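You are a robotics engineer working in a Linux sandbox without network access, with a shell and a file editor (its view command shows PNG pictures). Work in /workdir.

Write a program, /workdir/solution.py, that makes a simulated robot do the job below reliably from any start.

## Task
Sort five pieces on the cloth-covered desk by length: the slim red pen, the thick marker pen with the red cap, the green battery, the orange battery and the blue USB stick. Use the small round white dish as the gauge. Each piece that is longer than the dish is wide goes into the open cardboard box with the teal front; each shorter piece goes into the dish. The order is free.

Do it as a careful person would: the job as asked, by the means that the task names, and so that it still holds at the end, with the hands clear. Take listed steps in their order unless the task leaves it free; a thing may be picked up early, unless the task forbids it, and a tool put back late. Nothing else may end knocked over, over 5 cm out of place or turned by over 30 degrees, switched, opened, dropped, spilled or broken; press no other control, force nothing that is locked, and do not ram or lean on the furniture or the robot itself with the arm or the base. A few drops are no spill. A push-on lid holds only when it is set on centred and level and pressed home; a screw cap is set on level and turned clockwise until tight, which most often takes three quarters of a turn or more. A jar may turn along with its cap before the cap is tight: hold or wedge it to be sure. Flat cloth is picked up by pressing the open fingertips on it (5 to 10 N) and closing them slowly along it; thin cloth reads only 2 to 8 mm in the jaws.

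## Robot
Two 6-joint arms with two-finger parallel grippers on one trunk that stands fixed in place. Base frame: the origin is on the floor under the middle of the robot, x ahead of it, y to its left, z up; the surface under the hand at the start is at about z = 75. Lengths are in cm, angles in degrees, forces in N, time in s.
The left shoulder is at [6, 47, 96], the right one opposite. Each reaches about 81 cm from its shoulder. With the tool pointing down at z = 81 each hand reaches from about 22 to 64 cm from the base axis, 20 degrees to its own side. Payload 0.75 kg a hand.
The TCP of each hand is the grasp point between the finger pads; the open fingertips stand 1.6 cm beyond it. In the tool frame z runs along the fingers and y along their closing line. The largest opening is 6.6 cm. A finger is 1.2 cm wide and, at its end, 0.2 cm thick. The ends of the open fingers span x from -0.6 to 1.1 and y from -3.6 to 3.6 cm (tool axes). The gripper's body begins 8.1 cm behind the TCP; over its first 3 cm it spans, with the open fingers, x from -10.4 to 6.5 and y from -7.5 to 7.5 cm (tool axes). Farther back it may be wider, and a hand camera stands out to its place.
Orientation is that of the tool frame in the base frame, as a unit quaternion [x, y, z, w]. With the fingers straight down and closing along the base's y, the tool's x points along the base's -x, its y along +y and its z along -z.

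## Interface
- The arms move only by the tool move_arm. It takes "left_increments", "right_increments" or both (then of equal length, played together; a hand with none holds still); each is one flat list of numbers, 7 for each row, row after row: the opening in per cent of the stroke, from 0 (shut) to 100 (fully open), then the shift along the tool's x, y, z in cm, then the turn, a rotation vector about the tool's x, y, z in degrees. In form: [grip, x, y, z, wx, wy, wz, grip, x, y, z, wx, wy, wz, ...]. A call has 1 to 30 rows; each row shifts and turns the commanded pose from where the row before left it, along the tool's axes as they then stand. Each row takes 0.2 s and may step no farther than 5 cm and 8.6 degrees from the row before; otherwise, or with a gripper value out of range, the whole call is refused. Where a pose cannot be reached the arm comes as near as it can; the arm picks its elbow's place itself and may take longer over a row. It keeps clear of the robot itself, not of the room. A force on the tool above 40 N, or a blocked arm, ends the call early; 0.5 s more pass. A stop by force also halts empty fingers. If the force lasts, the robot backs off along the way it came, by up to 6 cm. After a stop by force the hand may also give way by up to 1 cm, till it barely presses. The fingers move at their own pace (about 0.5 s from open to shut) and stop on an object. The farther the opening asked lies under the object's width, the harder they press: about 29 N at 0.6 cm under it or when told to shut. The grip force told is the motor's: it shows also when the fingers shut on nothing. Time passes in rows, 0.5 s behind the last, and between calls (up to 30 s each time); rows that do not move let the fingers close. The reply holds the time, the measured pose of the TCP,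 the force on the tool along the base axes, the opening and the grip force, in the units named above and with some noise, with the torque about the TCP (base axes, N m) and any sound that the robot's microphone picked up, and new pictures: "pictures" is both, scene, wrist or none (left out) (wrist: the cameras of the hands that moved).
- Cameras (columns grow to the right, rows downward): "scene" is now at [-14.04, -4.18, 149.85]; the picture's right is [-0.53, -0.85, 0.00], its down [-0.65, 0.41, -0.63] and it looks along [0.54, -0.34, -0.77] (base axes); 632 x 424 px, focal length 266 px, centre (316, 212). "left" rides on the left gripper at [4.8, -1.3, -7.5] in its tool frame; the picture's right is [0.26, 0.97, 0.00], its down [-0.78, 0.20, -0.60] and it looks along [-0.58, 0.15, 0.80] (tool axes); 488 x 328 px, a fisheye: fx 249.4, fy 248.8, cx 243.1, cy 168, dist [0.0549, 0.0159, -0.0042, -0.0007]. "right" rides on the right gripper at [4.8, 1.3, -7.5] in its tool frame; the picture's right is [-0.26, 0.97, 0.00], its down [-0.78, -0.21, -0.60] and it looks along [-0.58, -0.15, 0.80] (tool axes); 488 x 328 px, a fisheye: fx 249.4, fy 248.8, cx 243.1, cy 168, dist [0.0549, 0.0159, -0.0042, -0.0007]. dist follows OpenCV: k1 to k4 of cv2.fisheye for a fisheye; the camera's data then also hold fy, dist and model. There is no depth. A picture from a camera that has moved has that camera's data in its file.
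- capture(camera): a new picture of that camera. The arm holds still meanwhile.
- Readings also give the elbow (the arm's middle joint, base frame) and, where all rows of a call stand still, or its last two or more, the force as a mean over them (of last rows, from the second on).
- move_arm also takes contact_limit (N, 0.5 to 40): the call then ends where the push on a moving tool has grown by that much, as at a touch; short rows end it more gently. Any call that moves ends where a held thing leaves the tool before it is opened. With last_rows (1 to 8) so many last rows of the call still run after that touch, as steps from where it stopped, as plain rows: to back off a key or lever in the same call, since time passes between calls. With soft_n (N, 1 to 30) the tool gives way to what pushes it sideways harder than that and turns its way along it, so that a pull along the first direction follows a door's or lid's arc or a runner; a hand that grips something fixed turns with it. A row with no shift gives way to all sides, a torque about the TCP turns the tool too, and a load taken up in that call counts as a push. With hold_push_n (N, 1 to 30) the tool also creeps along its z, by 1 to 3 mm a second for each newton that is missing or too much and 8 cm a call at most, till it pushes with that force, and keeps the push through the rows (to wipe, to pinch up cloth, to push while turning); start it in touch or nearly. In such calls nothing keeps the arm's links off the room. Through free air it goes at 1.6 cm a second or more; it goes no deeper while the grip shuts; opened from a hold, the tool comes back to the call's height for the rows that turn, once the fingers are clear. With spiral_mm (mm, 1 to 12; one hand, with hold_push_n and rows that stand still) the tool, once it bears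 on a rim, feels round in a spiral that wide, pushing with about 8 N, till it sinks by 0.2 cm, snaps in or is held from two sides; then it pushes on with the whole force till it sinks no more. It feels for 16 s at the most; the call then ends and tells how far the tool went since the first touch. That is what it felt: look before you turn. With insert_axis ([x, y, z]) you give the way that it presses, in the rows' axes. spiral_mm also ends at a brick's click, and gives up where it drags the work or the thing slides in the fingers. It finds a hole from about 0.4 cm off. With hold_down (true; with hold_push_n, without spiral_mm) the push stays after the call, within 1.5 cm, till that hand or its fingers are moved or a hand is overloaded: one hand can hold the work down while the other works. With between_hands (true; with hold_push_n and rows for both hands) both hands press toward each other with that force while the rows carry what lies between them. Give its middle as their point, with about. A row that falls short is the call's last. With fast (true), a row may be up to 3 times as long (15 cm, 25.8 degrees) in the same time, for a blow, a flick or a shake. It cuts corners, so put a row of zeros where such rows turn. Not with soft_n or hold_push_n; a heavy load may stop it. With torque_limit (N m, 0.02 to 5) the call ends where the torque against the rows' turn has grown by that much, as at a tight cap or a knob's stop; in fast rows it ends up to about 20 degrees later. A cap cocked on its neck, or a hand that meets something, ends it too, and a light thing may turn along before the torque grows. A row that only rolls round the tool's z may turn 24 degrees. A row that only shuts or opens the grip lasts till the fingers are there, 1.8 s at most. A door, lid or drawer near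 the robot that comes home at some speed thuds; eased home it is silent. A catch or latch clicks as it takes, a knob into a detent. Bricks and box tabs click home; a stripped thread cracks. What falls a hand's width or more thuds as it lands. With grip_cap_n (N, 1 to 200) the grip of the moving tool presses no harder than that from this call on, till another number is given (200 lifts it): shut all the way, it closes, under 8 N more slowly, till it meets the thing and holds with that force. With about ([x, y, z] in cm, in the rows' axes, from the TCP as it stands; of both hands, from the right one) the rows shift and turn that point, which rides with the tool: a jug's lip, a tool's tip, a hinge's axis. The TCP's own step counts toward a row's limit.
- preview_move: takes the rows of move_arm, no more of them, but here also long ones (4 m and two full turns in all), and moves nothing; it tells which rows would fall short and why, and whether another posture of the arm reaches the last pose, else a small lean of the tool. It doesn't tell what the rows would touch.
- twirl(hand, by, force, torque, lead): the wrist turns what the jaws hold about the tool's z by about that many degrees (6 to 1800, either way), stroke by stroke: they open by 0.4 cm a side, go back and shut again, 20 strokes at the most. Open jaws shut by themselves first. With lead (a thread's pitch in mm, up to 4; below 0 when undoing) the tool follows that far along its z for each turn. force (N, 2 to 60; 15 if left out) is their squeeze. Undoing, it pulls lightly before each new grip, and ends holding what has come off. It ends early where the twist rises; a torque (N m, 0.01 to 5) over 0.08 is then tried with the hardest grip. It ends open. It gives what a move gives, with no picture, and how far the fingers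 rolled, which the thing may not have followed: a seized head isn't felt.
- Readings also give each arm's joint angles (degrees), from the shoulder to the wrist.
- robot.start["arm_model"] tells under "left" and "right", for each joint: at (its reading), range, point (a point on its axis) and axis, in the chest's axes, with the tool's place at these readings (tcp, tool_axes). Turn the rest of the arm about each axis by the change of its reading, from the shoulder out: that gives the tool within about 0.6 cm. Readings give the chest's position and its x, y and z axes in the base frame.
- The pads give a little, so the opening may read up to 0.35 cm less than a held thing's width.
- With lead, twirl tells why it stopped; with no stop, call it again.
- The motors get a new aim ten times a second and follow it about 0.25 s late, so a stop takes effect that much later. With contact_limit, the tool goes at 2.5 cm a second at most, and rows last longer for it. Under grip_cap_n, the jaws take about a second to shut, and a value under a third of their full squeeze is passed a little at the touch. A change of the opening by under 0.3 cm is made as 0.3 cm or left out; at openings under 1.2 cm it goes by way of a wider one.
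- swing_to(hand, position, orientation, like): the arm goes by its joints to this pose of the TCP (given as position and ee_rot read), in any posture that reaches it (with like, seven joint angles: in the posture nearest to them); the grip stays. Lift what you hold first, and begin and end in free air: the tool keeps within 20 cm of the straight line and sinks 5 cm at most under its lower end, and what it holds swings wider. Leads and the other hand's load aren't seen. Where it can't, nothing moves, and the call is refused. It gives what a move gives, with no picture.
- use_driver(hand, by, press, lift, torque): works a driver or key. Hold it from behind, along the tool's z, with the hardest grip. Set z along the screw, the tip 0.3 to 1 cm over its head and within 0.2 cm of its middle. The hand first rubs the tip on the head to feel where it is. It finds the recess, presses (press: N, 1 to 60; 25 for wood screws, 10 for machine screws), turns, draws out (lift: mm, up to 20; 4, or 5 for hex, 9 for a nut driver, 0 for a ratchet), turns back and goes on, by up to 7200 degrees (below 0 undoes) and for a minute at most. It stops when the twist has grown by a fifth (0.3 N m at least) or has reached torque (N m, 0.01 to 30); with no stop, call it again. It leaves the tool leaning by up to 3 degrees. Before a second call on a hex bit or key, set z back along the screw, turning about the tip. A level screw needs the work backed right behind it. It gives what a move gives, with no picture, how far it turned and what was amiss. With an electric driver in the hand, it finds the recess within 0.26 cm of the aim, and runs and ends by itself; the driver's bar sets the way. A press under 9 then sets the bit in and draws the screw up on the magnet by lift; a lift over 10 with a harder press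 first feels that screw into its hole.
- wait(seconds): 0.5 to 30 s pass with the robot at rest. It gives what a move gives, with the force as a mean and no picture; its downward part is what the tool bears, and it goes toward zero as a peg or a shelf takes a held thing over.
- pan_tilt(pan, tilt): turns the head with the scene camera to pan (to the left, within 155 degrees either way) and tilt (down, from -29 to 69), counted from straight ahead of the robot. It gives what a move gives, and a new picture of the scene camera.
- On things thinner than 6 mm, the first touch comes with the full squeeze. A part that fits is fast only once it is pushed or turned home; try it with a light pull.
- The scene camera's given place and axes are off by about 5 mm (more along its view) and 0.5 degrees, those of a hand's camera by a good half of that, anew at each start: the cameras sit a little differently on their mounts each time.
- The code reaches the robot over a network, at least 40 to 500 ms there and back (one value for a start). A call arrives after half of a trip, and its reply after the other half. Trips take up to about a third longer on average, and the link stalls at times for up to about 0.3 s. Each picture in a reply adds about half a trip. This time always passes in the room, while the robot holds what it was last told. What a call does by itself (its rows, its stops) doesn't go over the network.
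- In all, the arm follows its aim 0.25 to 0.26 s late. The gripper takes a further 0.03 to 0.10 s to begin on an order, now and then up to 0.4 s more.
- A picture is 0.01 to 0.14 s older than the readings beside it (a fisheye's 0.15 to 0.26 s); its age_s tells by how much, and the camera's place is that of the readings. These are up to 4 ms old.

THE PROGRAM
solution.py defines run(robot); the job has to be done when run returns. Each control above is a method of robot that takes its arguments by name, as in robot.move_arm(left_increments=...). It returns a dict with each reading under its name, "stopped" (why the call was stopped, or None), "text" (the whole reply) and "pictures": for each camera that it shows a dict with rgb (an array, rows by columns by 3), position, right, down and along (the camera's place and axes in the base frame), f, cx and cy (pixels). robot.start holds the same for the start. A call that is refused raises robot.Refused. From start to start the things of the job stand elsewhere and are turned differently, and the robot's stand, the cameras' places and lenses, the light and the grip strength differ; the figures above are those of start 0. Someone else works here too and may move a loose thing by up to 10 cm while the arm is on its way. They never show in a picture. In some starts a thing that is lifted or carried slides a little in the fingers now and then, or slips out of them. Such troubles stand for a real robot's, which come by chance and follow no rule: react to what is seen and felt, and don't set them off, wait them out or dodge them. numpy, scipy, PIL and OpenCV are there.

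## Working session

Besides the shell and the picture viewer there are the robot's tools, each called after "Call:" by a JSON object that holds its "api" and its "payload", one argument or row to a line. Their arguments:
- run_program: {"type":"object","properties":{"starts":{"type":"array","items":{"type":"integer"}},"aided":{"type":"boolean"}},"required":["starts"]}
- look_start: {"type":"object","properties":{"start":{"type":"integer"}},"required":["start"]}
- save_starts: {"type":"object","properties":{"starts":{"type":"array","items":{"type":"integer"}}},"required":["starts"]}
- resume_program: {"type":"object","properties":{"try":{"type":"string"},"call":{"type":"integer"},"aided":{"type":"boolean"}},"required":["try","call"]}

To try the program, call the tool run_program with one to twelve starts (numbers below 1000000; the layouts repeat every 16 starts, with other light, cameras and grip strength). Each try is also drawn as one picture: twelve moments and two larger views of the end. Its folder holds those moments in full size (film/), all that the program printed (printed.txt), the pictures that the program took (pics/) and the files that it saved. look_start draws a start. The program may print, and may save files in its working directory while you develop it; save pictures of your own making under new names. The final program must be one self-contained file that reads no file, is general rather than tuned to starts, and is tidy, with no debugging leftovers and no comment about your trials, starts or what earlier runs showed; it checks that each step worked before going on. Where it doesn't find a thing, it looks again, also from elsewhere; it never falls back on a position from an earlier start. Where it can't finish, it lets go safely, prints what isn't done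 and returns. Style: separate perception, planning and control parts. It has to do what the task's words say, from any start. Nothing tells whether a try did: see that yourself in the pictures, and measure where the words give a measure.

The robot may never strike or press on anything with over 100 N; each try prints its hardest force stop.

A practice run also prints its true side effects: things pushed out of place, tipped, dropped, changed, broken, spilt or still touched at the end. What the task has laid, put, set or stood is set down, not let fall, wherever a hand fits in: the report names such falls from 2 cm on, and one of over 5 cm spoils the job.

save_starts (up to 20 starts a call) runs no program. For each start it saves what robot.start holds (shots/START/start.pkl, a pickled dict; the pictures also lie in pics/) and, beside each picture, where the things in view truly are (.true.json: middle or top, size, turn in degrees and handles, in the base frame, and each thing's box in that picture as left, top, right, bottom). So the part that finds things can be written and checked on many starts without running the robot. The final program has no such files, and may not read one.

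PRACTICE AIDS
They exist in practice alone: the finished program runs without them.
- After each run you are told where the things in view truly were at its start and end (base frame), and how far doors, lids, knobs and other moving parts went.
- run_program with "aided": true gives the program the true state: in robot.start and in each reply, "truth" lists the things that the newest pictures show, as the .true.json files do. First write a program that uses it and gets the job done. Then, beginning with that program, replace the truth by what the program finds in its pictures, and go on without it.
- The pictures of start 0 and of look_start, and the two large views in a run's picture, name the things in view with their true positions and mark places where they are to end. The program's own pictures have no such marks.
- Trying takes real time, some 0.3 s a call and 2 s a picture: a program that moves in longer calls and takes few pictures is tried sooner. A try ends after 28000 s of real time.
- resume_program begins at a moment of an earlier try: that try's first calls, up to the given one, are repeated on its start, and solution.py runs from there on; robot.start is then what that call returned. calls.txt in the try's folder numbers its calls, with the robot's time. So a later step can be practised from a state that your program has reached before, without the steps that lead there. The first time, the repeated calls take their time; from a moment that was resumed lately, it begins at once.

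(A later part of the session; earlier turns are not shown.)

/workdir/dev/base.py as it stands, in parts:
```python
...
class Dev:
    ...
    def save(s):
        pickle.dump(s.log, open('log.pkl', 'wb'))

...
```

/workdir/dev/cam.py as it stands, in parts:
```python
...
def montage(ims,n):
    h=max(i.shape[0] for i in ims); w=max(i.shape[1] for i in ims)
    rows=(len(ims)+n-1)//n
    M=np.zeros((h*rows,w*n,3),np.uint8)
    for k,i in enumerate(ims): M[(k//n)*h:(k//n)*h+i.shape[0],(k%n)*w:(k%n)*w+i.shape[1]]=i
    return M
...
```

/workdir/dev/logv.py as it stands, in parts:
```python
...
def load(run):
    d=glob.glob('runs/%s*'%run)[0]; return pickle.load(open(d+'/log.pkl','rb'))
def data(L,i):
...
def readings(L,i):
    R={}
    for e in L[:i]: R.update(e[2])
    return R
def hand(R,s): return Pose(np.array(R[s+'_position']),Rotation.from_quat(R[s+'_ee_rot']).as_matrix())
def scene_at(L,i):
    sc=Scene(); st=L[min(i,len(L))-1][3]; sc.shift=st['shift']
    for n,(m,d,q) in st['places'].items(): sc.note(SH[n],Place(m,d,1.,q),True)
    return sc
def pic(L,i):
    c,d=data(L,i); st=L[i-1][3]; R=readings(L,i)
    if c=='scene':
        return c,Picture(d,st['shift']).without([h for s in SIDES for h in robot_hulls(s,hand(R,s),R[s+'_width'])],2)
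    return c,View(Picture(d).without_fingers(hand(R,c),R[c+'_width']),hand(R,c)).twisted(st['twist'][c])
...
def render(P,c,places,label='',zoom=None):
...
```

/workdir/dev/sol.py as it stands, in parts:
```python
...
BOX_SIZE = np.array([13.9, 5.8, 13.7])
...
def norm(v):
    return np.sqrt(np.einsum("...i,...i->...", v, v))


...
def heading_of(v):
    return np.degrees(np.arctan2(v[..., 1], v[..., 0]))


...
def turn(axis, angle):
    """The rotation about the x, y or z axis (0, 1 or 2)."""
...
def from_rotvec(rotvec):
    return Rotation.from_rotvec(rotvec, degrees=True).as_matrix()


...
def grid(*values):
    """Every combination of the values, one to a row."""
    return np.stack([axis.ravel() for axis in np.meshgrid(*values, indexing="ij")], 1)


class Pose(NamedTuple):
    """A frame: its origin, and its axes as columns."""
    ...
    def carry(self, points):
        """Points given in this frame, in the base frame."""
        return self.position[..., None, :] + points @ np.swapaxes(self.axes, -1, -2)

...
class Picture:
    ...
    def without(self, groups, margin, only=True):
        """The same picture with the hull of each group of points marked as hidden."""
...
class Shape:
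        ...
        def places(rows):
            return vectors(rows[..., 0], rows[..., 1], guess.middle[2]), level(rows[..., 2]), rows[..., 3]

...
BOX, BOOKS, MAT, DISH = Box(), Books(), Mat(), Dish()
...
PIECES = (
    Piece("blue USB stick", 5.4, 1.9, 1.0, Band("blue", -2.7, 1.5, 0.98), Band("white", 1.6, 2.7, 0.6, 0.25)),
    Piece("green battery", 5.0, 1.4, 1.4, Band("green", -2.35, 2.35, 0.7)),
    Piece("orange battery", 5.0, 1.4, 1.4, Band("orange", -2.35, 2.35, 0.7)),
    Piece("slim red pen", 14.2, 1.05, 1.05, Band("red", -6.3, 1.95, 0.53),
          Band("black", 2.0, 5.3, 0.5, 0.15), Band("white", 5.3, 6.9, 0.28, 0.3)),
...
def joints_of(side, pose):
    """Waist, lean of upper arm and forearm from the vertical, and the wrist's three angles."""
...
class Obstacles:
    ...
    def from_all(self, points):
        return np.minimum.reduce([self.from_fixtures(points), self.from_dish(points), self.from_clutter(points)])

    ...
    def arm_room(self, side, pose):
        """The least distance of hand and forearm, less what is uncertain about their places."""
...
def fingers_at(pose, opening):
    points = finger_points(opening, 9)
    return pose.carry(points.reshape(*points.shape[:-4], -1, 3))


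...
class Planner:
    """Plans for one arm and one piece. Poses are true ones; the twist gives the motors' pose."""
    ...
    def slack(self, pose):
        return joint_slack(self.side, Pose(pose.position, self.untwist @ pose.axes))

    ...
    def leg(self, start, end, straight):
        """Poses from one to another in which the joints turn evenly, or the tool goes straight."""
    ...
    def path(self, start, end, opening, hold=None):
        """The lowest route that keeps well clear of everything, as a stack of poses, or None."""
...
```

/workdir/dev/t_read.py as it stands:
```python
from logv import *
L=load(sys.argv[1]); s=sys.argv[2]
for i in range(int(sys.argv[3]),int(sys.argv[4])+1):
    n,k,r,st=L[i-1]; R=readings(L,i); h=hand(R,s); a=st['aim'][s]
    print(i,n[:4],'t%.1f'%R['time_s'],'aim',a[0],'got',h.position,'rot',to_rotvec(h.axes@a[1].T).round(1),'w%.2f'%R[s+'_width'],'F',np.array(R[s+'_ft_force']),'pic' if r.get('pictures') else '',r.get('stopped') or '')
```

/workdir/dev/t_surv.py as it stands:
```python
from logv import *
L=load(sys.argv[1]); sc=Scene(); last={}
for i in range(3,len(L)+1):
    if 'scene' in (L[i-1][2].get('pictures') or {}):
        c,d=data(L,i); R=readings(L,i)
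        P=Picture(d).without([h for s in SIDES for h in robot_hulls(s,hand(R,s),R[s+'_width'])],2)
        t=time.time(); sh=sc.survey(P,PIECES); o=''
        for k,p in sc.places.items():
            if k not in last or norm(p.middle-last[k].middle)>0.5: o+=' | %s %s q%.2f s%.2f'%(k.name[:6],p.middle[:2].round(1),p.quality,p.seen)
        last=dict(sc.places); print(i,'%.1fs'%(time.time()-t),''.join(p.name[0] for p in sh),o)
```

Call:
{"api": "run_program", "payload": {
  "starts": [96,111,102,104]
}}

```text
start 96: the program ran to its end; ended at 280 s after 231 calls; force stops 0; side effects: none; picture: runs/008_start96/film.png
truly, at the start (base frame, cm): pen middle [25.0, -0.6, 75.8], turned -55.0 degrees; software box middle [35.7, -26.1, 86.8], turned -90.0 degrees; marker pen middle [22.8, -22.9, 75.9], turned 94.0 degrees; rechargeable battery middle [40.0, 4.0, 76.0], turned -90.0 degrees; trinket dish middle [50.0, -5.0, 76.2], turned -90.0 degrees; rechargeable battery middle [35.7, -10.7, 76.0], turned 177.0 degrees; usb stick middle [32.0, 2.5, 75.8], turned 0.0 degrees; software box lid middle [41.5, -26.2, 94.2], turned to 170.0 degrees (shut 0.0, open 170.0); handbook cover middle [36.1, -27.0, 79.9], turned to -0.0 degrees (shut 0.0, open 175.0); handbook middle [36.0, -27.0, 78.7], turned -91.0 degrees; course book middle [36.0, -27.1, 76.2], turned -91.0 degrees; mouse mat middle [31.3, -1.8, 75.1], turned -90.0 degrees; keypad enter key middle [34.5, 19.7, 75.9], slid to -0.0 (shut 0.0, open 0.2); keypad plus key middle [37.3, 19.8, 76.2], slid to -0.0 (shut 0.0, open 0.2); keypad dot key middle [33.4, 21.5, 75.9], slid to -0.0 (shut 0.0, open 0.2); keypad three key middle [35.3, 21.6, 76.0], slid to -0.0 (shut 0.0, open 0.2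)
truly, at the end (base frame, cm): pen middle [35.9, -26.1, 81.3], turned 69.0 degrees; software box middle [35.8, -26.1, 86.8], turned -91.0 degrees; marker pen middle [35.9, -23.0, 86.6], turned 60.0 degrees; rechargeable battery middle [47.0, -5.8, 77.3], turned -83.0 degrees; trinket dish middle [50.0, -5.0, 76.2], turned -90.0 degrees; rechargeable battery middle [51.0, -4.6, 77.2], turned -116.0 degrees; usb stick middle [49.2, -5.9, 76.3], turned 56.0 degrees; software box lid middle [41.5, -26.2, 94.2], turned to 170.0 degrees (shut 0.0, open 170.0); n key middle [34.0, 46.2, 76.0], slid to -0.0 (shut 0.0, open 0.2); b key middle [33.9, 48.1, 76.0], slid to -0.0 (shut 0.0, open 0.2); space bar middle [32.0, 47.9, 75.9], slid to -0.0 (shut 0.0, open 0.2); h key middle [35.8, 47.2, 76.2], slid to -0.0 (shut 0.0, open 0.2); m key middle [34.1, 44.3, 76.0], slid to -0.0 (shut 0.0, open 0.2); j key middle [35.9, 45.3, 76.2], slid to -0.0 (shut 0.0, open 0.2); v key middle [33.8, 49.9, 76.0], slid to -0.0 (shut 0.0, open 0.2); g key middle [35.7, 49.1, 76.2], slid to -0.0 (shut 0.0, open 0.2)
truly, parts that move: software box lid turns from 0 (shut) to 170 (open) degrees: 170 at the start, 170 to 170 on the way, 170 at the end; handbook cover turns from 0 (shut) to 175 (open) degrees: -0 at the start, -0 to -0 on the way, -0 at the end; keypad enter key slides from 0 (shut) to 2 (open) mm: -0 at the start, -0 to -0 on the way, -0 at the end; keypad plus key slides from 0 (shut) to 2 (open) mm: -0 at the start, -0 to -0 on the way, -0 at the end; keypad dot key slides from 0 (shut) to 2 (open) mm: -0 at the start, -0 to -0 on the way, -0 at the end; keypad three key slides from 0 (shut) to 2 (open) mm: -0 at the start, -0 to -0 on the way, -0 at the end; n key slides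 from 0 (shut) to 2 (open) mm: -0 at the start, -0 to -0 on the way, -0 at the end; b key slides from 0 (shut) to 2 (open) mm: -0 at the start, -0 to -0 on the way, -0 at the end
blue USB stick: the fingers met something above the ground.
The blue USB stick is in the dish: it is 5.8 cm long, the dish 10.9 cm wide.
The green battery is in the dish: it is 5.0 cm long, the dish 10.9 cm wide.
The orange battery is in the dish: it is 5.0 cm long, the dish 10.9 cm wide.
The slim red pen is in the box: it is 13.6 cm long, the dish 10.9 cm wide.
The thick marker pen is in the box: it is 13.3 cm long, the dish 10.9 cm wide.

start 111: the program ran to its end; ended at 344 s after 262 calls; force stops 0; side effects: none; picture: runs/008_start111/film.png
truly, at the start (base frame, cm): pen middle [26.6, 7.5, 75.8], turned -74.0 degrees; software box middle [35.7, -16.1, 86.8], turned -90.0 degrees; marker pen middle [20.5, -12.0, 75.9], turned -90.0 degrees; rechargeable battery middle [40.0, 14.0, 76.0], turned -90.0 degrees; trinket dish middle [50.0, 5.0, 76.2], turned -90.0 degrees; rechargeable battery middle [35.5, 0.1, 76.0], turned -96.0 degrees; usb stick middle [32.0, 12.5, 75.8], turned 0.0 degrees; software box lid middle [41.5, -16.2, 94.2], turned to 170.0 degrees (shut 0.0, open 170.0); handbook cover middle [36.1, -17.0, 79.9], turned to -0.0 degrees (shut 0.0, open 175.0); handbook middle [36.0, -17.0, 78.7], turned -91.0 degrees; mouse mat middle [31.3, 8.2, 75.1], turned -90.0 degrees; keypad enter key middle [34.5, 29.7, 75.9], slid to -0.0 (shut 0.0, open 0.2); keypad plus key middle [37.3, 29.8, 76.2], slid to -0.0 (shut 0.0, open 0.2); keypad minus key middle [39.2, 29.9, 76.4], slid to -0.0 (shut 0.0, open 0.2); course book cover middle [36.0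, -17.1, 77.5], turned to -0.0 degrees (shut 0.0, open 175.0); keypad dot key middle [33.4, 31.5, 75.9], slid to -0.0 (shut 0.0, open 0.2)
truly, at the end (base frame, cm): pen middle [35.5, -16.1, 82.7], turned 80.0 degrees; software box middle [35.7, -16.1, 86.8], turned -90.0 degrees; marker pen middle [37.3, -16.2, 83.4], turned -91.0 degrees; rechargeable battery middle [47.9, 4.4, 77.0], turned -35.0 degrees; trinket dish middle [49.8, 5.4, 76.2], turned -87.0 degrees; rechargeable battery middle [49.2, 7.4, 77.5], turned 8.0 degrees; headphone plug middle [47.0, -49.5, 79.3], turned -90.0 degrees; software box lid middle [41.5, -16.2, 94.2], turned to 170.0 degrees (shut 0.0, open 170.0); menu key middle [32.6, 48.1, 75.9], slid to -0.0 (shut 0.0, open 0.2); slash key middle [34.4, 48.6, 76.0], slid to -0.0 (shut 0.0, open 0.2); second shift key middle [34.6, 45.6, 76.0], slid to -0.0 (shut 0.0, open 0.2); second ctrl key middle [32.7, 45.0, 75.9], slid to -0.0 (shut 0.0, open 0.2); quote key middle [36.3, 47.8, 76.2], slid to -0.0 (shut 0.0, open 0.2); dot key middle [34.3, 50.5, 76.0], slid to -0.0 (shut 0.0, open 0.2); second alt key middle [32.4, 50.7, 75.9], slid to -0.0 (shut 0.0, open 0.2); semicolon key middle [36.2, 49.7, 76.2], slid to -0.0 (shut 0.0, open 0.2)
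truly, parts that move: software box lid turns from 0 (shut) to 170 (open) degrees: 170 at the start, 170 to 170 on the way, 170 at the end; handbook cover turns from 0 (shut) to 175 (open) degrees: -0 at the start, -0 to -0 on the way, -0 at the end; keypad enter key slides from 0 (shut) to 2 (open) mm: -0 at the start, -0 to -0 on the way, -0 at the end; keypad plus key slides from 0 (shut) to 2 (open) mm: -0 at the start, -0 to -0 on the way, -0 at the end; keypad minus key slides from 0 (shut) to 2 (open) mm: -0 at the start, -0 to -0 on the way, -0 at the end; course book cover turns from 0 (shut) to 175 (open) degrees: -0 at the start, -0 to -0 on the way, -0 at the end; keypad dot key slides from 0 (shut) to 2 (open) mm: -0 at the start, -0 to -0 on the way, -0 at the end; slash key slides from 0 (shut) to 2 (open) mm: -0 at the start, -0 to -0 on the way, -0 at the end
blue USB stick: the dish wasn't found under the hand.
The blue USB stick is in the dish: it is 5.6 cm long, the dish 11.1 cm wide.
The green battery is in the dish: it is 5.2 cm long, the dish 11.1 cm wide.
The orange battery is in the dish: it is 4.6 cm long, the dish 11.1 cm wide.
The slim red pen is in the box: it is 13.5 cm long, the dish 11.1 cm wide.
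The thick marker pen is in the box: it is 13.0 cm long, the dish 11.1 cm wide.

start 102: the program ran to its end; ended at 381 s after 245 calls; force stops 0; side effects: none; picture: runs/008_start102/film.png
truly, at the start (base frame, cm): pen middle [34.5, -7.9, 75.8], turned -8.0 degrees; software box middle [45.7, -26.1, 86.8], turned -90.0 degrees; marker pen middle [29.1, -20.5, 75.9], turned 94.0 degrees; rechargeable battery middle [50.0, 4.0, 76.0], turned -90.0 degrees; trinket dish middle [60.0, -5.0, 76.2], turned -90.0 degrees; rechargeable battery middle [50.7, -3.5, 76.0], turned 43.0 degrees; usb stick middle [42.0, 2.5, 75.8], turned 0.0 degrees; software box lid middle [51.5, -26.2, 94.2], turned to 170.0 degrees (shut 0.0, open 170.0); handbook cover middle [46.1, -27.0, 79.9], turned to -0.0 degrees (shut 0.0, open 175.0); handbook middle [46.0, -27.0, 78.7], turned -91.0 degrees; course book middle [46.0, -27.1, 76.2], turned -91.0 degrees; mouse mat middle [41.3, -1.8, 75.1], turned -90.0 degrees; keypad enter key middle [44.5, 19.7, 75.9], slid to -0.0 (shut 0.0, open 0.2); keypad dot key middle [43.4, 21.5, 75.9], slid to -0.0 (shut 0.0, open 0.2); keypad three key middle [45.3, 21.6, 76.0], slid to -0.0 (shut 0.0, open 0.2); keypad zero key middle [43.3, 24.3, 75.9], slid to -0.0 (shut 0.0, open 0.2)
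truly, at the end (base frame, cm): pen middle [46.4, -26.1, 82.3], turned -104.0 degrees; software box middle [45.7, -26.1, 86.8], turned -90.0 degrees; marker pen middle [45.2, -26.2, 82.9], turned 79.0 degrees; rechargeable battery middle [49.7, 4.5, 76.0], turned -91.0 degrees; trinket dish middle [59.2, -6.0, 76.2], turned -97.0 degrees; usb stick middle [58.9, -6.2, 76.3], turned -81.0 degrees; software box lid middle [51.5, -26.2, 94.2], turned to 170.0 degrees (shut 0.0, open 170.0); space bar middle [42.0, 47.9, 75.9], slid to -0.0 (shut 0.0, open 0.2); b key middle [43.9, 48.0, 76.0], slid to -0.0 (shut 0.0, open 0.2); v key middle [43.8, 49.9, 76.0], slid to -0.0 (shut 0.0, open 0.2); n key middle [44.0, 46.2, 76.0], slid to -0.0 (shut 0.0, open 0.2); c key middle [43.7, 51.8, 76.0], slid to -0.0 (shut 0.0, open 0.2); m key middle [44.1, 44.3, 76.0], slid to -0.0 (shut 0.0, open 0.2); alt key middle [41.6, 55.2, 75.9], slid to -0.0 (shut 0.0, open 0.2); second alt key middle [42.4, 40.7, 75.9], slid to -0.0 (shut 0.0, open 0.2); x key middle [43.6, 53.7, 76.0], slid to -0.0 (shut 0.0, open 0.2)
truly, parts that move: software box lid turns from 0 (shut) to 170 (open) degrees: 170 at the start, 170 to 170 on the way, 170 at the end; handbook cover turns from 0 (shut) to 175 (open) degrees: -0 at the start, -0 to -0 on the way, -0 at the end; keypad enter key slides from 0 (shut) to 2 (open) mm: -0 at the start, -0 to -0 on the way, -0 at the end; keypad dot key slides from 0 (shut) to 2 (open) mm: -0 at the start, -0 to -0 on the way, -0 at the end; keypad three key slides from 0 (shut) to 2 (open) mm: -0 at the start, -0 to -0 on the way, -0 at the end; keypad zero key slides from 0 (shut) to 2 (open) mm: -0 at the start, -0 to -0 on the way, -0 at the end; space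 bar slides from 0 (shut) to 2 (open) mm: -0 at the start, -0 to -0 on the way, -0 at the end; b key slides from 0 (shut) to 2 (open) mm: -0 at the start, -0 to -0 on the way, -0 at the end
green battery: it isn't where it was.
green battery: it isn't where it was.
green battery: it isn't where it was.
orange battery: it lies elsewhere than was thought.
green battery: it isn't where it was.
green battery: it isn't where it was.
green battery: it isn't where it was.
green battery: it isn't where it was.
green battery: it isn't where it was.
green battery: it isn't where it was.
The blue USB stick is in the dish: it is 5.4 cm long, the dish 10.6 cm wide.
NOT DONE: the green battery isn't sorted.
The orange battery is in the dish: it is 4.1 cm long, the dish 10.6 cm wide.
The slim red pen is in the box: it is 14.5 cm long, the dish 10.6 cm wide.
The thick marker pen is in the box: it is 13.4 cm long, the dish 10.6 cm wide.

start 104: the program ran to its end; ended at 755 s after 434 calls; force stops 0; side effects: none; picture: runs/008_start104/film.png
truly, at the start (base frame, cm): pen middle [32.2, -8.3, 75.8], turned 136.0 degrees; software box middle [40.7, -26.1, 86.8], turned -90.0 degrees; marker pen middle [25.5, -22.0, 75.9], turned -90.0 degrees; rechargeable battery middle [45.0, 4.0, 76.0], turned -90.0 degrees; trinket dish middle [56.4, -5.1, 76.2], turned -6.0 degrees; rechargeable battery middle [43.7, -8.1, 76.0], turned -14.0 degrees; usb stick middle [37.0, 2.5, 75.8], turned 0.0 degrees; software box lid middle [46.5, -26.2, 94.2], turned to 170.0 degrees (shut 0.0, open 170.0); handbook cover middle [41.1, -27.0, 79.9], turned to -0.0 degrees (shut 0.0, open 175.0); handbook middle [41.0, -27.0, 78.7], turned -91.0 degrees; space bar middle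 [37.0, 47.9, 75.9], slid to -0.0 (shut 0.0, open 0.2); b key middle [38.9, 48.0, 76.0], slid to -0.0 (shut 0.0, open 0.2); n key middle [39.0, 46.2, 76.0], slid to -0.0 (shut 0.0, open 0.2); v key middle [38.8, 49.9, 76.0], slid to -0.0 (shut 0.0, open 0.2); m key middle [39.1, 44.3, 76.0], slid to -0.0 (shut 0.0, open 0.2); c key middle [38.7, 51.8, 76.0], slid to -0.0 (shut 0.0, open 0.2)
truly, at the end (base frame, cm): software box middle [40.7, -26.1, 86.8], turned -90.0 degrees; rechargeable battery middle [45.5, 4.8, 76.0], turned -90.0 degrees; trinket dish middle [56.1, -5.2, 76.2], turned -4.0 degrees; rechargeable battery middle [55.0, -4.7, 76.5], turned 36.0 degrees; usb stick middle [56.5, -5.8, 76.3], turned -57.0 degrees; software box lid middle [46.5, -26.2, 94.2], turned to 170.0 degrees (shut 0.0, open 170.0); space bar middle [37.0, 47.9, 75.9], slid to -0.0 (shut 0.0, open 0.2); b key middle [38.9, 48.0, 76.0], slid to -0.0 (shut 0.0, open 0.2); n key middle [39.0, 46.2, 76.0], slid to -0.0 (shut 0.0, open 0.2); v key middle [38.8, 49.9, 76.0], slid to -0.0 (shut 0.0, open 0.2); m key middle [39.1, 44.3, 76.0], slid to -0.0 (shut 0.0, open 0.2); c key middle [38.7, 51.8, 76.0], slid to -0.0 (shut 0.0, open 0.2); h key middle [40.8, 47.2, 76.2], slid to -0.0 (shut 0.0, open 0.2); g key middle [40.7, 49.1, 76.2], slid to -0.0 (shut 0.0, open 0.2); comma key middle [39.2, 42.4, 76.0], slid to -0.0 (shut 0.0, open 0.2); j key middle [40.9, 45.3, 76.2], slid to -0.0 (shut 0.0, open 0.2)
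truly, parts that move: software box lid turns from 0 (shut) to 170 (open) degrees: 170 at the start, 170 to 170 on the way, 170 at the end; handbook cover turns from 0 (shut) to 175 (open) degrees: -0 at the start, -0 to -0 on the way, -0 at the end; space bar slides from 0 (shut) to 2 (open) mm: -0 at the start, -0 to -0 on the way, -0 at the end; b key slides from 0 (shut) to 2 (open) mm: -0 at the start, -0 to -0 on the way, -0 at the end; n key slides from 0 (shut) to 2 (open) mm: -0 at the start, -0 to -0 on the way, -0 at the end; v key slides from 0 (shut) to 2 (open) mm: -0 at the start, -0 to -0 on the way, -0 at the end; m key slides from 0 (shut) to 2 (open) mm: -0 at the start, -0 to -0 on the way, -0 at the end; c key slides from 0 (shut) to 2 (open) mm: -0 at the start, -0 to -0 on the way, -0 at the end
green battery: it isn't where it was.
green battery: it isn't where it was.
green battery: it isn't where it was.
green battery: it isn't where it was.
green battery: it isn't where it was.
green battery: it isn't where it was.
green battery: it isn't where it was.
green battery: it isn't where it was.
green battery: it isn't where it was.
thick marker pen: it isn't where it was.
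thick marker pen: it can't be found.
thick marker pen: it can't be found.
thick marker pen: it can't be found.
The blue USB stick is in the dish: it is 5.4 cm long, the dish 10.7 cm wide.
NOT DONE: the green battery isn't sorted.
The orange battery is in the dish: it is 4.3 cm long, the dish 10.7 cm wide.
The slim red pen is in the box: it is 13.8 cm long, the dish 10.7 cm wide.
NOT DONE: the thick marker pen isn't sorted.
```

```bash
cd /workdir; grep -n -v -e 'path ->' runs/008_start102/trace.txt | cut -c1-210 | sed -n 8,34p; echo; grep -n -A22 'sort thick' runs/008_start104/trace.txt | grep -v 'path ->'| cut -c1-210 | head -24;  grep -n -A16 'sort slim' runs/008_start104/trace.txt | grep -v 'path ->'| cut -c1-210 | head -24
```

```text
9:   23 touch_down -> -0.08
10:   26 fit_in_hand -> P([-0.61  0.11  1.87] d[-0.93  0.05  0.36] q0.60)
11:>> 26 put_in_dish right blue USB stick
13:   29 fit_in_hand -> P([-0.64 -0.04  1.72] d[-0.96  0.04  0.29] q0.79)
14:>> 29 let_go right blue USB stick
15:   37 let_go right blue USB stick M([58.35 -5.99 78.27] o3.0 c1.2 n[17.59 26.86  0.   -0.46  0.05  1.12]) 8.00 -> None
16:>> 38 sort green battery
18:>> 40 approach right green battery
19:   42 add  {'green battery': 'P([50.35  4.1  76.  ] d[-0.04 -1.    0.  ] q0.97)', 'dish': 'None', 'orange battery': 'P([50.79 -3.77 76.  ] d[0.73 0.68 0.  ] q0.62)', 'slim red pen': 'None', 'thick marker pen
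20:>> 46 recover green battery
21:>> 46 sort green battery
23:>> 48 approach right green battery
24:   50 add  {'green battery': 'P([50.41  3.56 76.  ] d[-0.01 -1.    0.  ] q0.98)', 'dish': 'None', 'orange battery': 'P([50.77 -3.93 76.  ] d[0.78 0.63 0.  ] q0.62)', 'slim red pen': 'None', 'thick marker pen
25:>> 55 recover green battery
26:>> 55 sort green battery
28:>> 57 approach right green battery
29:   58 add  {'green battery': 'P([50.4   3.43 76.  ] d[-0.02 -1.    0.  ] q0.97)', 'dish': 'None', 'orange battery': 'None', 'slim red pen': 'None', 'thick marker pen': 'None'} -> [-2.81 -1.06 -0.98]
30:>> 62 recover green battery
31:>> 62 sort orange battery
33:>> 64 approach right orange battery
34:   66 add  {'orange battery': 'P([50.76 -4.73 76.  ] d[-0.74 -0.67  0.  ] q0.95)', 'dish': 'P([60.05 -6.72 77.4 ] d[ 0.88 -0.47  0.  ] q0.59)', 'green battery': 'P([50.17  2.88 76.  ] d[ 0.01 -1.    0.  ] q0
35:   69 add  {'orange battery': 'P([50.87 -4.13 76.  ] d[-0.72 -0.69  0.  ] q0.96)', 'dish': 'None', 'green battery': 'None', 'slim red pen': 'None', 'thick marker pen': 'None'} -> [-1.56 -1.99  1.  ]
36:>> 74 recover orange battery
37:>> 75 sort orange battery
39:>> 77 approach right orange battery
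40:   78 add  {'orange battery': 'P([44.84 -3.17 76.  ] d[-0.74 -0.67  0.  ] q0.92)', 'dish': 'None', 'green battery': 'P([50.39  3.59 76.  ] d[-0.06  1.    0.  ] q0.94)', 'slim red pen': 'None', 'thick marker 
41:   81 add  {'orange battery': 'P([44.8  -3.03 76.  ] d[-0.77 -0.64  0.  ] q0.92)', 'dish': 'None', 'green battery': 'P([50.43  3.67 76.  ] d[ 0.01 -1.    0.  ] q0.90)', 'slim red pen': 'None', 'thick marker 

70:>> 161 sort thick marker pen
71->> 162 sight_box right M([ 40.07 -25.38  97.41] o3.6 c1.3 n[179.97 -73.83  -0.01   3.71])
73-   164 look_into_box -> (,P([ 40.71 -26.03  93.7 ] d[0.02 1.   0.  ] q0.86))
74-   165 sight_box -> ([ 1.11 -1.47  0.  ],[ 1.18  1.84 -4.43])
76->> 166 approach right thick marker pen
77-   167 add  {'thick marker pen': 'P([ 25.95 -21.72  76.15] d[-0.01 -1.    0.  ] q0.71)', 'dish': 'None', 'green battery': 'None'} -> [ 1.99  2.97 -4.7 ]
78-   170 add  {'thick marker pen': 'P([ 25.74 -21.59  76.15] d[-0.01 -1.    0.  ] q0.70)', 'dish': 'None', 'green battery': 'None'} -> [ 1.94  2.94 -4.98]
79-   174 add  {'thick marker pen': 'P([ 25.81 -21.66  76.15] d[-0.01 -1.    0.  ] q0.70)', 'dish': 'None', 'green battery': 'None'} -> [ 1.71  2.44 -5.44]
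80-   174 approach -> (P([ 25.83 -21.67  76.15] d[-0.02 -1.    0.  ] q0.71),M([ 25.9  -18.24  77.07] o3.3 c1.2 n[1.   0.36]))
81->> 174 pick right thick marker pen
82-   186 touch_down -> -0.38
83-   189 fit_in_hand -> P([-3.35  0.09  1.25] d[-1.   -0.02  0.05] q0.78)
84->> 189 put_in_box right thick marker pen
86-   192 fit_in_hand -> P([-3.51 -0.01  1.41] d[-1.   -0.02  0.04] q0.82)
87->> 192 let_go right thick marker pen
88-   201 let_go right thick marker pen M([ 40.74 -26.3   97.25] o3.6 c1.2 n[181.16 -72.13  -0.01   3.55]) 9.40 -> None
90-   203 look_into_box -> (,P([ 40.8  -26.12  93.7 ] d[0.02 1.   0.  ] q0.83))
91->> 204 sort green battery
--
129:>> 283 sort thick marker pen
130->> 284 sight_box right M([ 40.01 -25.97  97.32] o3.6 c1.4 n[180.   -73.2   -0.05   3.62])
132-   286 look_into_box -> (,P([ 40.81 -26.11  93.7 ] d[0.01 1.   0.  ] q0.86))
133-   287 sight_box -> ([ 1.15 -1.42  0.  ],[ 1.57  1.42 -4.02])
135->> 288 approach right thick marker pen
49:>> 118 sort slim red pen
50->> 119 sight_box right M([ 40.01 -25.75  97.49] o3.0 c1.1 n[179.93 -74.34  -0.09   3.79])
52-   122 look_into_box -> (,P([ 40.74 -26.04  93.7 ] d[0.03 1.   0.  ] q0.86))
53-   123 sight_box -> ([ 1.09 -1.34  0.  ],[ 1.18  1.84 -4.43])
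55->> 124 approach right slim red pen
56-   125 add  {'slim red pen': 'P([32.11 -7.85 75.82] d[-0.72  0.7   0.  ] q0.88)', 'dish': 'None', 'green battery': 'P([45.23  4.39 76.  ] d[0.09 1.   0.  ] q0.96)', 'thick marker pen': 'P([ 25.81 -21.    76.
57-   128 add  {'slim red pen': 'P([31.86 -7.87 75.82] d[-0.72  0.69  0.  ] q0.84)', 'dish': 'None', 'green battery': 'P([44.64  4.11 76.  ] d[-0.1  -0.99  0.  ] q0.93)', 'thick marker pen': 'None'} -> [ 0.95  
58-   132 add  {'slim red pen': 'P([31.96 -7.86 75.82] d[-0.73  0.69  0.  ] q0.84)', 'dish': 'None', 'green battery': 'None', 'thick marker pen': 'P([ 25.79 -20.48  76.15] d[ 0.02 -1.    0.  ] q0.74)'} -> [ 0.6
59-   132 approach -> (P([31.97 -7.91 75.82] d[-0.72  0.69  0.  ] q0.86),M([29.26 -5.33 77.05] o3.9 c0.4 n[-1.   -0.38]))
60->> 132 pick right slim red pen
61-   143 touch_down -> -0.25
62-   146 fit_in_hand -> P([-4.09  0.12  1.39] d[ 1.    0.02 -0.01] q0.81)
63->> 146 put_in_box right slim red pen
65-   149 fit_in_hand -> P([-3.39  0.25  1.33] d[ 1.   -0.03 -0.01] q0.72)
```

```bash
cd /workdir; sed -i "s#glob.glob('runs/%s\*'%run)\[0\]#sorted(glob.glob('runs/%s*'%run) or glob.glob('runs/*_start%s'%run))[-1]#" dev/logv.py; grep -n "def load" -A1 dev/logv.py; python - <<'E'
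import sys; sys.path.insert(0,'dev')
from logv import *
ims=[]
for run,calls in (('102',(42,45,54,66,69,73)),('104',(203,283,289))):
    L=load(run)
    for i in calls:
        while not L[i-1][2].get('pictures'): i-=1
        c,P=pic(L,i); ims.append(render(P,c,scene_at(L,i+(c=='scene')).places,'%d %s'%(i,c)))
save('v/m.png',montage(ims,3))
E
```

```text
4:def load(run):
5-    d=sorted(glob.glob('runs/%s*'%run) or glob.glob('runs/*_start%s'%run))[-1]; return pickle.load(open(d+'/log.pkl','rb'))
```

View /workdir/v/m.png

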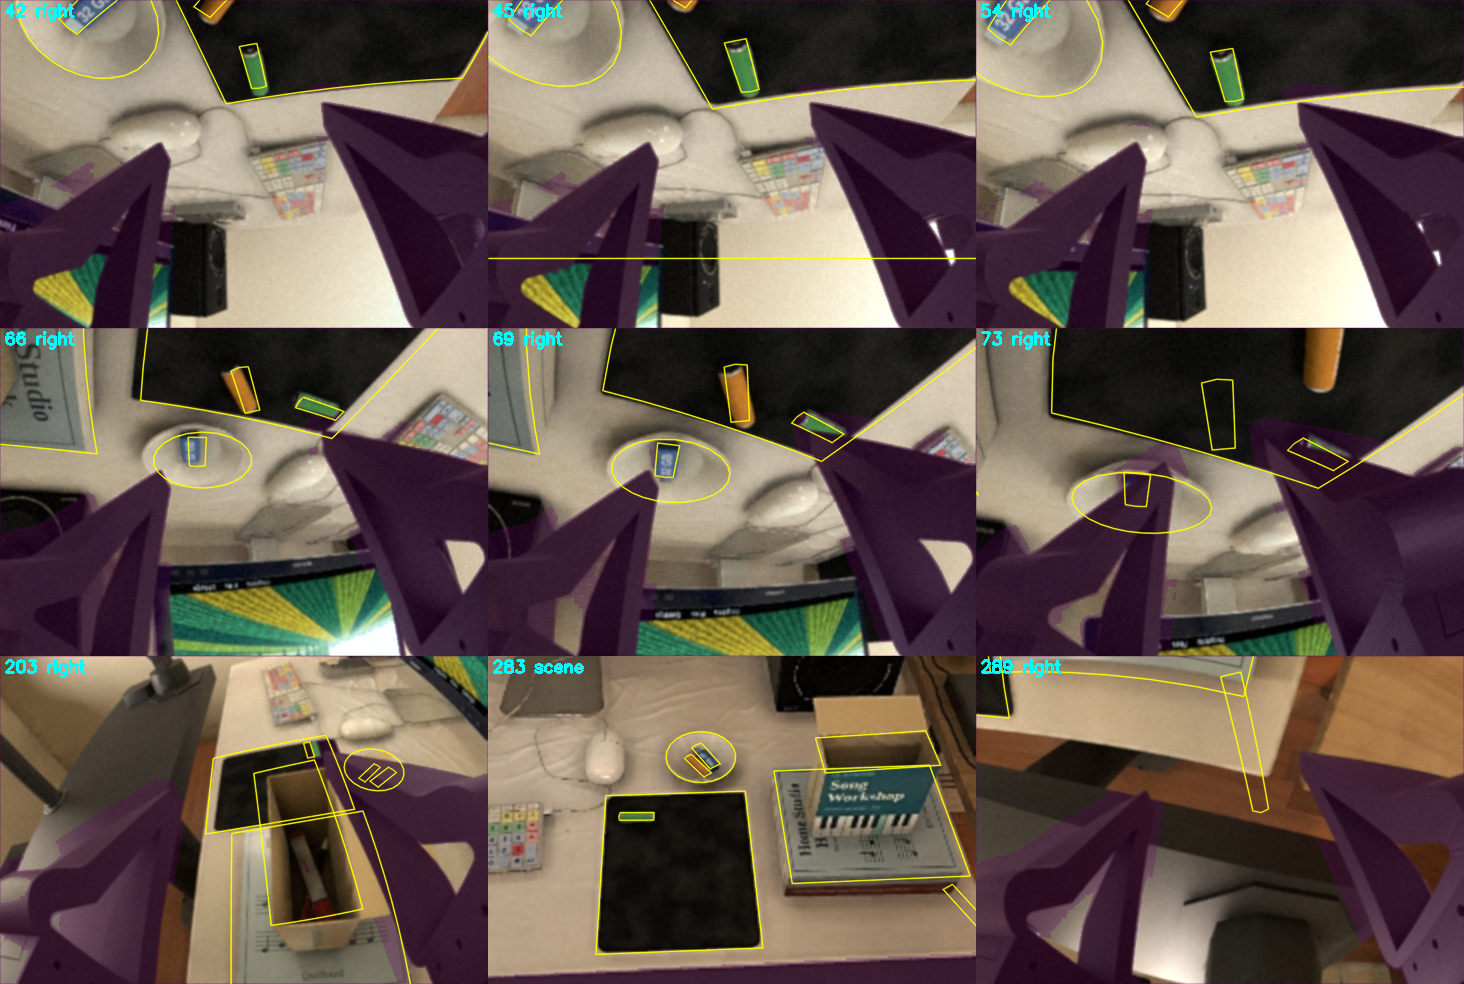

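```bash
cd /workdir; python - <<'E'
import sys; sys.path.insert(0,'dev')
from logv import *
L=load('102'); c,P=pic(L,45); sc=scene_at(L,45); box=sc.places[BOX]; x,y,z=BOX_SIZE/2
fr=Pose(box.middle,turn(2,heading_of(box.direction)))
Q=P.without([fr.carry(grid([-x,x],[-y,y],[-2*z+2,0])),fr.carry(grid([-x,x],[-y,-3*y],.5))],0); print('free share',P.free.mean(),Q.free.mean())
L=load('104'); print(L[283][3]['places']['thick marker pen'],L[283][3]['places']['books'])
E
head -22 runs/008_start96/trace.txt | cut -c1-200; python dev/t_read.py 96 right 10 22 | cut -c1-150;  echo; head -32 runs/008_start111/trace.txt | tail -24| cut -c1-200
```

```text
free share 0.6995452 0.2268655
(array([ 24.95, -39.95,  76.15]), array([-0.9 , -0.43,  0.  ]), np.float64(0.583993750469074)) (array([ 39.96, -27.  ,  80.  ]), array([0., 1., 0.]), np.float64(0.4032966800001859))
>> 3 sort blue USB stick
   4 path -> path25/115
>> 5 approach right blue USB stick
   6 add  {'blue USB stick': 'P([31.46  3.24 75.8 ] d[0.05 1.   0.  ] q0.98)', 'dish': 'P([48.73 -5.11 77.4 ] d[ 0.88 -0.47  0.  ] q0.80)', 'green battery': 'P([39.61  4.44 76.  ] d[-0.02 -1.    0.  ]
   9 add  {'blue USB stick': 'P([31.88  2.6  75.8 ] d[0.04 1.   0.  ] q0.99)', 'dish': 'P([49.74 -5.47 77.4 ] d[ 0.65 -0.76  0.  ] q0.70)', 'green battery': 'P([40.13  3.86 76.  ] d[-0.05 -1.    0.  ]
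   13 add  {'blue USB stick': 'P([32.03  2.69 75.8 ] d[0.02 1.   0.  ] q0.98)', 'dish': 'None', 'green battery': 'None', 'orange battery': 'None', 'slim red pen': 'P([24.89 -0.38 75.83] d[ 0.6 -0.8  0
   13 approach -> (P([32.08  2.75 75.8 ] d[0.02 1.   0.  ] q0.97),M([32.07  2.38 77.05] o4.8 c0.5 n[ 1.   -0.35]))
>> 13 pick right blue USB stick
   18 touch_down -> 1.54
>> 19 recover blue USB stick
>> 20 sort blue USB stick
   21 path -> path1/90
>> 22 approach right blue USB stick
   24 add  {'blue USB stick': 'P([32.02  2.68 75.8 ] d[0. 1. 0.] q0.98)', 'dish': 'P([50.38 -4.84 77.4 ] d[ 0.93 -0.36  0.  ] q0.93)', 'green battery': 'P([40.26  4.18 76.  ] d[ 0. -1.  0.] q0.94)', '
   28 add  {'blue USB stick': 'P([31.96  2.69 75.8 ] d[0.01 1.   0.  ] q0.99)', 'dish': 'P([49.99 -5.12 77.4 ] d[ 0.94 -0.33  0.  ] q0.70)', 'green battery': 'P([40.49  3.92 76.  ] d[0.19 0.98 0.  ] q
   32 add  {'blue USB stick': 'P([32.07  2.75 75.8 ] d[0.03 1.   0.  ] q0.98)', 'dish': 'None', 'green battery': 'P([40.86  3.84 76.  ] d[0.3  0.95 0.  ] q0.65)', 'orange battery': 'None', 'slim red p
   32 approach -> (P([32.11  2.75 75.8 ] d[0.02 1.   0.  ] q0.98),M([32.1   2.38 77.05] o4.8 c0.5 n[ 1.   -0.35]))
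>> 32 pick right blue USB stick
   43 touch_down -> 0.19
   46 fit_in_hand -> P([-0.33 -0.06  1.18] d[-0.99 -0.01 -0.12] q0.94)
>> 46 put_in_dish right blue USB stick
   46 path -> path9/88
10 move t19.9 aim [31.41  2.25 84.62] got [31.53  2.32 84.98] rot [ 0.  -0.6  0. ] w4.60 F [2.9 4.8 5.5]  
11 move t20.9 aim [31.75  2.08 81.11] got [31.84  2.3  81.65] rot [ 0.  -0.7  0.3] w4.60 F [1.8 3.8 4.9]  
12 move t21.8 aim [31.83  1.92 80.44] got [31.91  2.17 80.76] rot [ 0.1 -0.6  0.3] w4.60 F [2.9 4.5 3.6]  
13 move t22.6 aim [31.83  1.92 80.44] got [31.87  2.05 80.52] rot [-0.1 -0.5  0.3] w4.60 F [3.3 6.4 4.2] pic 
14 move t23.9 aim [31.83  1.92 80.44] got [31.88  1.91 80.48] rot [-0.3 -0.5  0.3] w4.89 F [ -9.9 -17.1   1.7]  
15 move t24.7 aim [31.99  2.33 80.07] got [32.02  2.27 80.23] rot [-0.1 -0.6 -0.1] w4.89 F [-12.  -21.2   2.6]  
16 move t25.5 aim [32.02  2.4  79.07] got [32.05  2.39 79.14] rot [-0.4 -0.3  0.2] w4.89 F [ -7.1 -11.7   3.4]  
17 move t26.3 aim [32.04  2.4  78.07] got [32.19  2.6  78.65] rot [ 0.1 -0.6  0.2] w4.89 F [0.5 3.2 5.2]  
18 move t27.1 aim [32.04  2.4  79.28] got [32.04  2.3  78.59] rot [-0.6 -0.2  0.2] w4.89 F [-2.3 -1.2 -1. ]  
19 move t28.6 aim [32.04  2.4  91.74] got [31.97  2.13 89.21] rot [-2.3  0.9  0.3] w4.89 F [ 0.9  0.9 -7.3]  
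20 move t29.8 aim [32.04  2.4  91.74] got [31.97  2.12 89.44] rot [-2.3  0.9  0.3] w6.60 F [-0.4 -0.7 -7.8]  
21 capt t29.8 aim [32.04  2.4  91.74] got [31.97  2.12 89.44] rot [-2.3  0.9  0.3] w6.60 F [-0.4 -0.7 -7.8] pic 
22 move t31.7 aim [32.07  2.08 90.05] got [31.98  1.89 87.93] rot [-2.1  0.7 -0.1] w6.60 F [15.9 28.  -1. ]  

   24 touch_down -> 0.15
   27 fit_in_hand -> P([-0.14 -0.03  1.25] d[-0.99 -0.03 -0.16] q0.85)
>> 27 put_in_dish left blue USB stick
   27 path -> path51/90
   31 fit_in_hand -> P([-0.23 -0.17  1.25] d[-0.99 -0.04 -0.15] q0.92)
   31 path -> path5/86
   34 fit_in_hand -> P([-0.23 -0.09  1.35] d[-0.99 -0.02 -0.15] q0.95)
   34 path -> path4/86
   37 fit_in_hand -> P([-0.3  -0.12  1.37] d[-0.99 -0.02 -0.16] q0.96)
   37 path -> path4/86
   40 fit_in_hand -> P([-0.31 -0.11  1.5 ] d[-0.98 -0.05 -0.19] q0.97)
>> 40 recover blue USB stick
>> 40 put_on_mat left blue USB stick
   40 path -> path20/86
>> 41 let_go left blue USB stick
   52 let_go left blue USB stick M([33.49  9.69 78.17] o3.0 c1.6 n[-107.11  -10.87   -0.12    2.36    1.15    0.83]) 8.00 -> None
>> 53 sort blue USB stick
   54 path -> path3/90
>> 55 approach left blue USB stick
   56 add  {'blue USB stick': 'P([33.48  9.72 75.8 ] d[-0.33 -0.94  0.  ] q0.99)', 'dish': 'P([49.99  5.   77.4 ] d[ 0.98 -0.18  0.  ] q0.94)', 'green battery': 'P([39.69 14.15 76.  ] d[0.02 1.   0.  
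   59 add  {'blue USB stick': 'P([33.57  9.89 75.8 ] d[-0.32 -0.95  0.  ] q1.00)', 'dish': 'P([50.33  5.3  77.4 ] d[0.98 0.18 0.  ] q0.84)', 'green battery': 'P([39.81 14.35 76.  ] d[ 0.01 -1.    0.  
   63 add  {'blue USB stick': 'P([33.59  9.86 75.8 ] d[-0.33 -0.94  0.  ] q0.99)', 'dish': 'None', 'green battery': 'P([39.91 14.32 76.  ] d[-0.01  1.    0.  ] q1.00)', 'orange battery': 'P([35.33  0.
   63 approach -> (P([33.61  9.88 75.8 ] d[-0.33 -0.94  0.  ] q1.00),M([33.72 10.2  77.05] o4.6 c0.5 n[ 1.  -0.2]))
>> 63 pick left blue USB stick
```

```bash
cd /workdir; grep -e 'let_go.*->' runs/008_start{96,111,102,104}/trace.txt | grep -e USB -e batt | cut -c10-170; python dev/t_read.py 102 right 28 38 | cut -c1-130; sed -n 42,52p runs/008_start102/trace.txt | cut -c1-150; python - <<'E'
import sys; sys.path.insert(0,'dev')
from logv import *
L=load('102'); last=None
for i,e in enumerate(L):
    d=e[3]['places'].get('dish')
    if d is not None and (last is None or norm(d[0]-e[3]['shift']-last)>.25): last=d[0]-e[3]['shift']; print(i+1,last[:2],end='; ')
E
```

```text
start96/trace.txt:   64 let_go right blue USB stick M([49.8  -5.76 78.23] o3.0 c0.8 n[145.6   -3.09  -6.82  -0.56  -0.49   0.94]) 8.00 -> None
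start96/trace.txt:   105 let_go right green battery M([48.34 -5.35 78.86] o2.5 c1.5 n[89.04 11.22 -4.36 -1.82 -0.42  1.48]) 8.00 -> None
start96/trace.txt:   143 let_go right orange battery M([51.18 -4.24 79.02] o2.5 c1.6 n[62.46 11.72 -6.03  1.16  0.65  1.48]) 8.00 -> None
start111/trace.txt:   52 let_go left blue USB stick M([33.49  9.69 78.17] o3.0 c1.6 n[-107.11  -10.87   -0.12    2.36    1.15    0.83]) 8.00 -> None
start111/trace.txt:   91 let_go left blue USB stick M([49.65  6.63 78.24] o3.0 c0.7 n[-148.66   -3.39    5.91   -0.59    0.74    0.93]) 8.00 -> None
start111/trace.txt:   128 let_go left green battery M([48.46  4.52 78.93] o2.5 c1.4 n[-53.73  11.02   6.57  -1.46  -1.46   1.43]) 8.00 -> None
start111/trace.txt:   169 let_go left orange battery M([49.43  8.63 78.83] o2.5 c1.6 n[ 8.74 28.92 -5.61 -0.29  1.84  1.51]) 8.00 -> None
start102/trace.txt:   37 let_go right blue USB stick M([58.35 -5.99 78.27] o3.0 c1.2 n[17.59 26.86  0.   -0.46  0.05  1.12]) 8.00 -> None
start102/trace.txt:   112 let_go right orange battery M([58.31 -7.96 78.78] o2.5 c1.8 n[-12.04  26.58   8.38  -0.91  -1.84   1.52]) 8.00 -> None
start104/trace.txt:   44 let_go right blue USB stick M([54.74 -5.65 78.53] o3.0 c1.7 n[29.71 15.81 -3.16 -0.56 -0.3   1.34]) 8.00 -> None
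start104/trace.txt:   117 let_go right orange battery M([54.12 -3.37 78.74] o2.5 c1.3 n[39.27 20.24 -7.54 -1.43  1.8   1.26]) 8.00 -> None
28 capt t50.2 aim [55.23 -7.19 85.38] got [54.94 -6.98 85.65] rot [0.2 0.3 0.3] w1.78 F [-10.4  -7.4   3.8] pic 
29 move t52.2 aim [55.23 -7.19 85.38] got [54.98 -7.01 85.57] rot [0.1 0.3 0.3] w1.78 F [-8.7 -7.1  3.5] pic 
30 move t53.6 aim [56.06 -6.94 83.58] got [55.75 -6.79 83.79] rot [-0.2  0.2 -0.1] w1.78 F [-17.7 -14.8   1.3]  
31 move t54.7 aim [56.91 -6.68 81.78] got [56.51 -6.57 81.93] rot [-0.1  0.3 -0.2] w1.78 F [-17.2 -14.5   3.7]  
32 move t55.8 aim [57.8  -6.4  80.02] got [57.3  -6.23 80.17] rot [-0.2  0.4  0.2] w1.78 F [-18.7 -15.4   3.6]  
33 move t56.9 aim [58.69 -6.2  78.4 ] got [58.34 -5.91 78.65] rot [0.2 0.2 0.2] w1.78 F [-21.5 -18.6   3.1]  
34 move t58.1 aim [58.71 -6.27 78.09] got [58.41 -5.98 78.37] rot [0.2 0.3 0.1] w1.78 F [-21.9 -18.9   4.2]  
35 move t60.7 aim [58.71 -6.27 78.09] got [58.47 -6.   78.24] rot [0.1 0.1 0.3] w2.98 F [12.2 10.8 -0.7]  
36 move t62.3 aim [54.8  -7.51 86.18] got [54.69 -7.56 83.9 ] rot [-1.3  1.4  0.1] w2.98 F [18.9 15.8 -4.6]  
37 move t63.8 aim [54.8  -7.51 86.18] got [54.48 -7.64 83.86] rot [-1.2  1.8 -0.1] w6.58 F [18.4 18.3 -5.3]  
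38 move t64.8 aim [54.8  -7.51 86.18] got [54.48 -7.64 83.88] rot [-1.2  1.8 -0.1] w6.58 F [17.8 17.4 -5. ] pic 
   85 add  {'orange battery': 'P([44.76 -2.93 76.  ] d[-0.77 -0.64  0.  ] q0.88)', 'dish': 'None', 'green battery': 'P([50.46  3.72 76.  ] d[-0.07 -1.
   85 approach -> (P([44.72 -2.9  76.  ] d[-0.78 -0.63  0.  ] q0.88),M([44.49 -3.08 77.25] o4.4 c0.7 n[-1.   26.58]))
>> 85 pick right orange battery
   96 touch_down -> -0.20
   99 fit_in_hand -> P([0.15 0.25 1.31] d[ 0.9   0.01 -0.43] q0.70)
>> 99 put_in_dish right orange battery
   99 path -> path31/118
   103 fit_in_hand -> P([-0.03 -0.1   1.31] d[ 0.92  0.03 -0.39] q0.95)
>> 103 let_go right orange battery
   112 let_go right orange battery M([58.31 -7.96 78.78] o2.5 c1.8 n[-12.04  26.58   8.38  -0.91  -1.84   1.52]) 8.00 -> None
>> 113 sort slim red pen
4 [61.23 -4.53]; 
```

```bash
cd /workdir; python dev/t_surv.py 102 | cut -c1-260 | head -14; python - <<'E'
import sys; sys.path.insert(0,'dev')
from logv import *
L=load('102'); sc=scene_at(L,100); tw=L[99][3]['twist']['right']; pl=Planner(sc,'right',tw,PIECES[2])
a=hand(readings(L,99),'right'); b=hand(readings(L,103),'right')
a,b=[Pose(p.position,from_rotvec(tw)@p.axes) for p in (a,b)]
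print(a.position,b.position,joints_of('right',a),joints_of('right',b))
ps=pl.leg(a,b,True); print(pl.obstacles.arm_room('right',ps),pl.obstacles.from_all(fingers_at(ps,1.4)).min(-1),pl.slack(ps),sep='\n')
ims=[]
for i in (4,28,29,38,102,103,113,119):
    while not L[i-1][2].get('pictures'): i-=1
    c,P=pic(L,i); ims.append(render(P,c,scene_at(L,i+1).places,'%d %s'%(i,c)))
save('v/m.png',montage(ims,3))
E
```

```text
3 0.7s bgost  | box [ 46.2 -25.3] q0.51 s1.00 | books [ 48.1 -26.7] q0.64 s1.00 | mat [42.3 -1.6] q0.89 s1.00 | dish [61.2 -4.5] q0.65 s1.00 | blue U [43.3  2.8] q0.84 s1.00 | green  [51.1  4.3] q0.93 s1.00 | orange [51.7 -3.1] q0.86 s1.00 | slim r [35.7 -7.5]
4 0.6s bgost 
28 0.5s gost  | slim r [35.1 -8. ] q0.77 s1.00
39 0.5s gost 
47 0.5s gost 
56 0.5s gost 
63 0.5s gost 
76 0.4s gost  | orange [45.5 -2.3] q0.77 s1.00
102 0.4s gst  | mat [41.5 -1. ] q0.93 s1.00 | green  [50.8  4.9] q0.84 s1.00 | slim r [34.6 -7.3] q0.76 s1.00
114 0.5s gst 
118 0.6s bgst  | blue U [60.8 -5.9] q0.68 s1.00
142 0.6s bgt 
156 0.6s bgt 
157 0.6s bgt 
[39.32 -7.85 88.58] [54.87 -7.31 86.13] [ 51.87  33.69 119.64  -9.98  36.    19.44] [ 44.66  57.64 107.68 -23.89  49.2   65.64]
[2.36 1.93 1.73 1.66 1.68 1.77 1.91 2.02 2.   2.07 2.24]
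[6.65 6.28 6.1  6.12 6.28 6.47 6.68 6.85 6.04 5.41 5.08]
[12.52 12.93 13.39 13.88 14.42 15.01 15.66 16.37 17.15 18.01 18.98]
```

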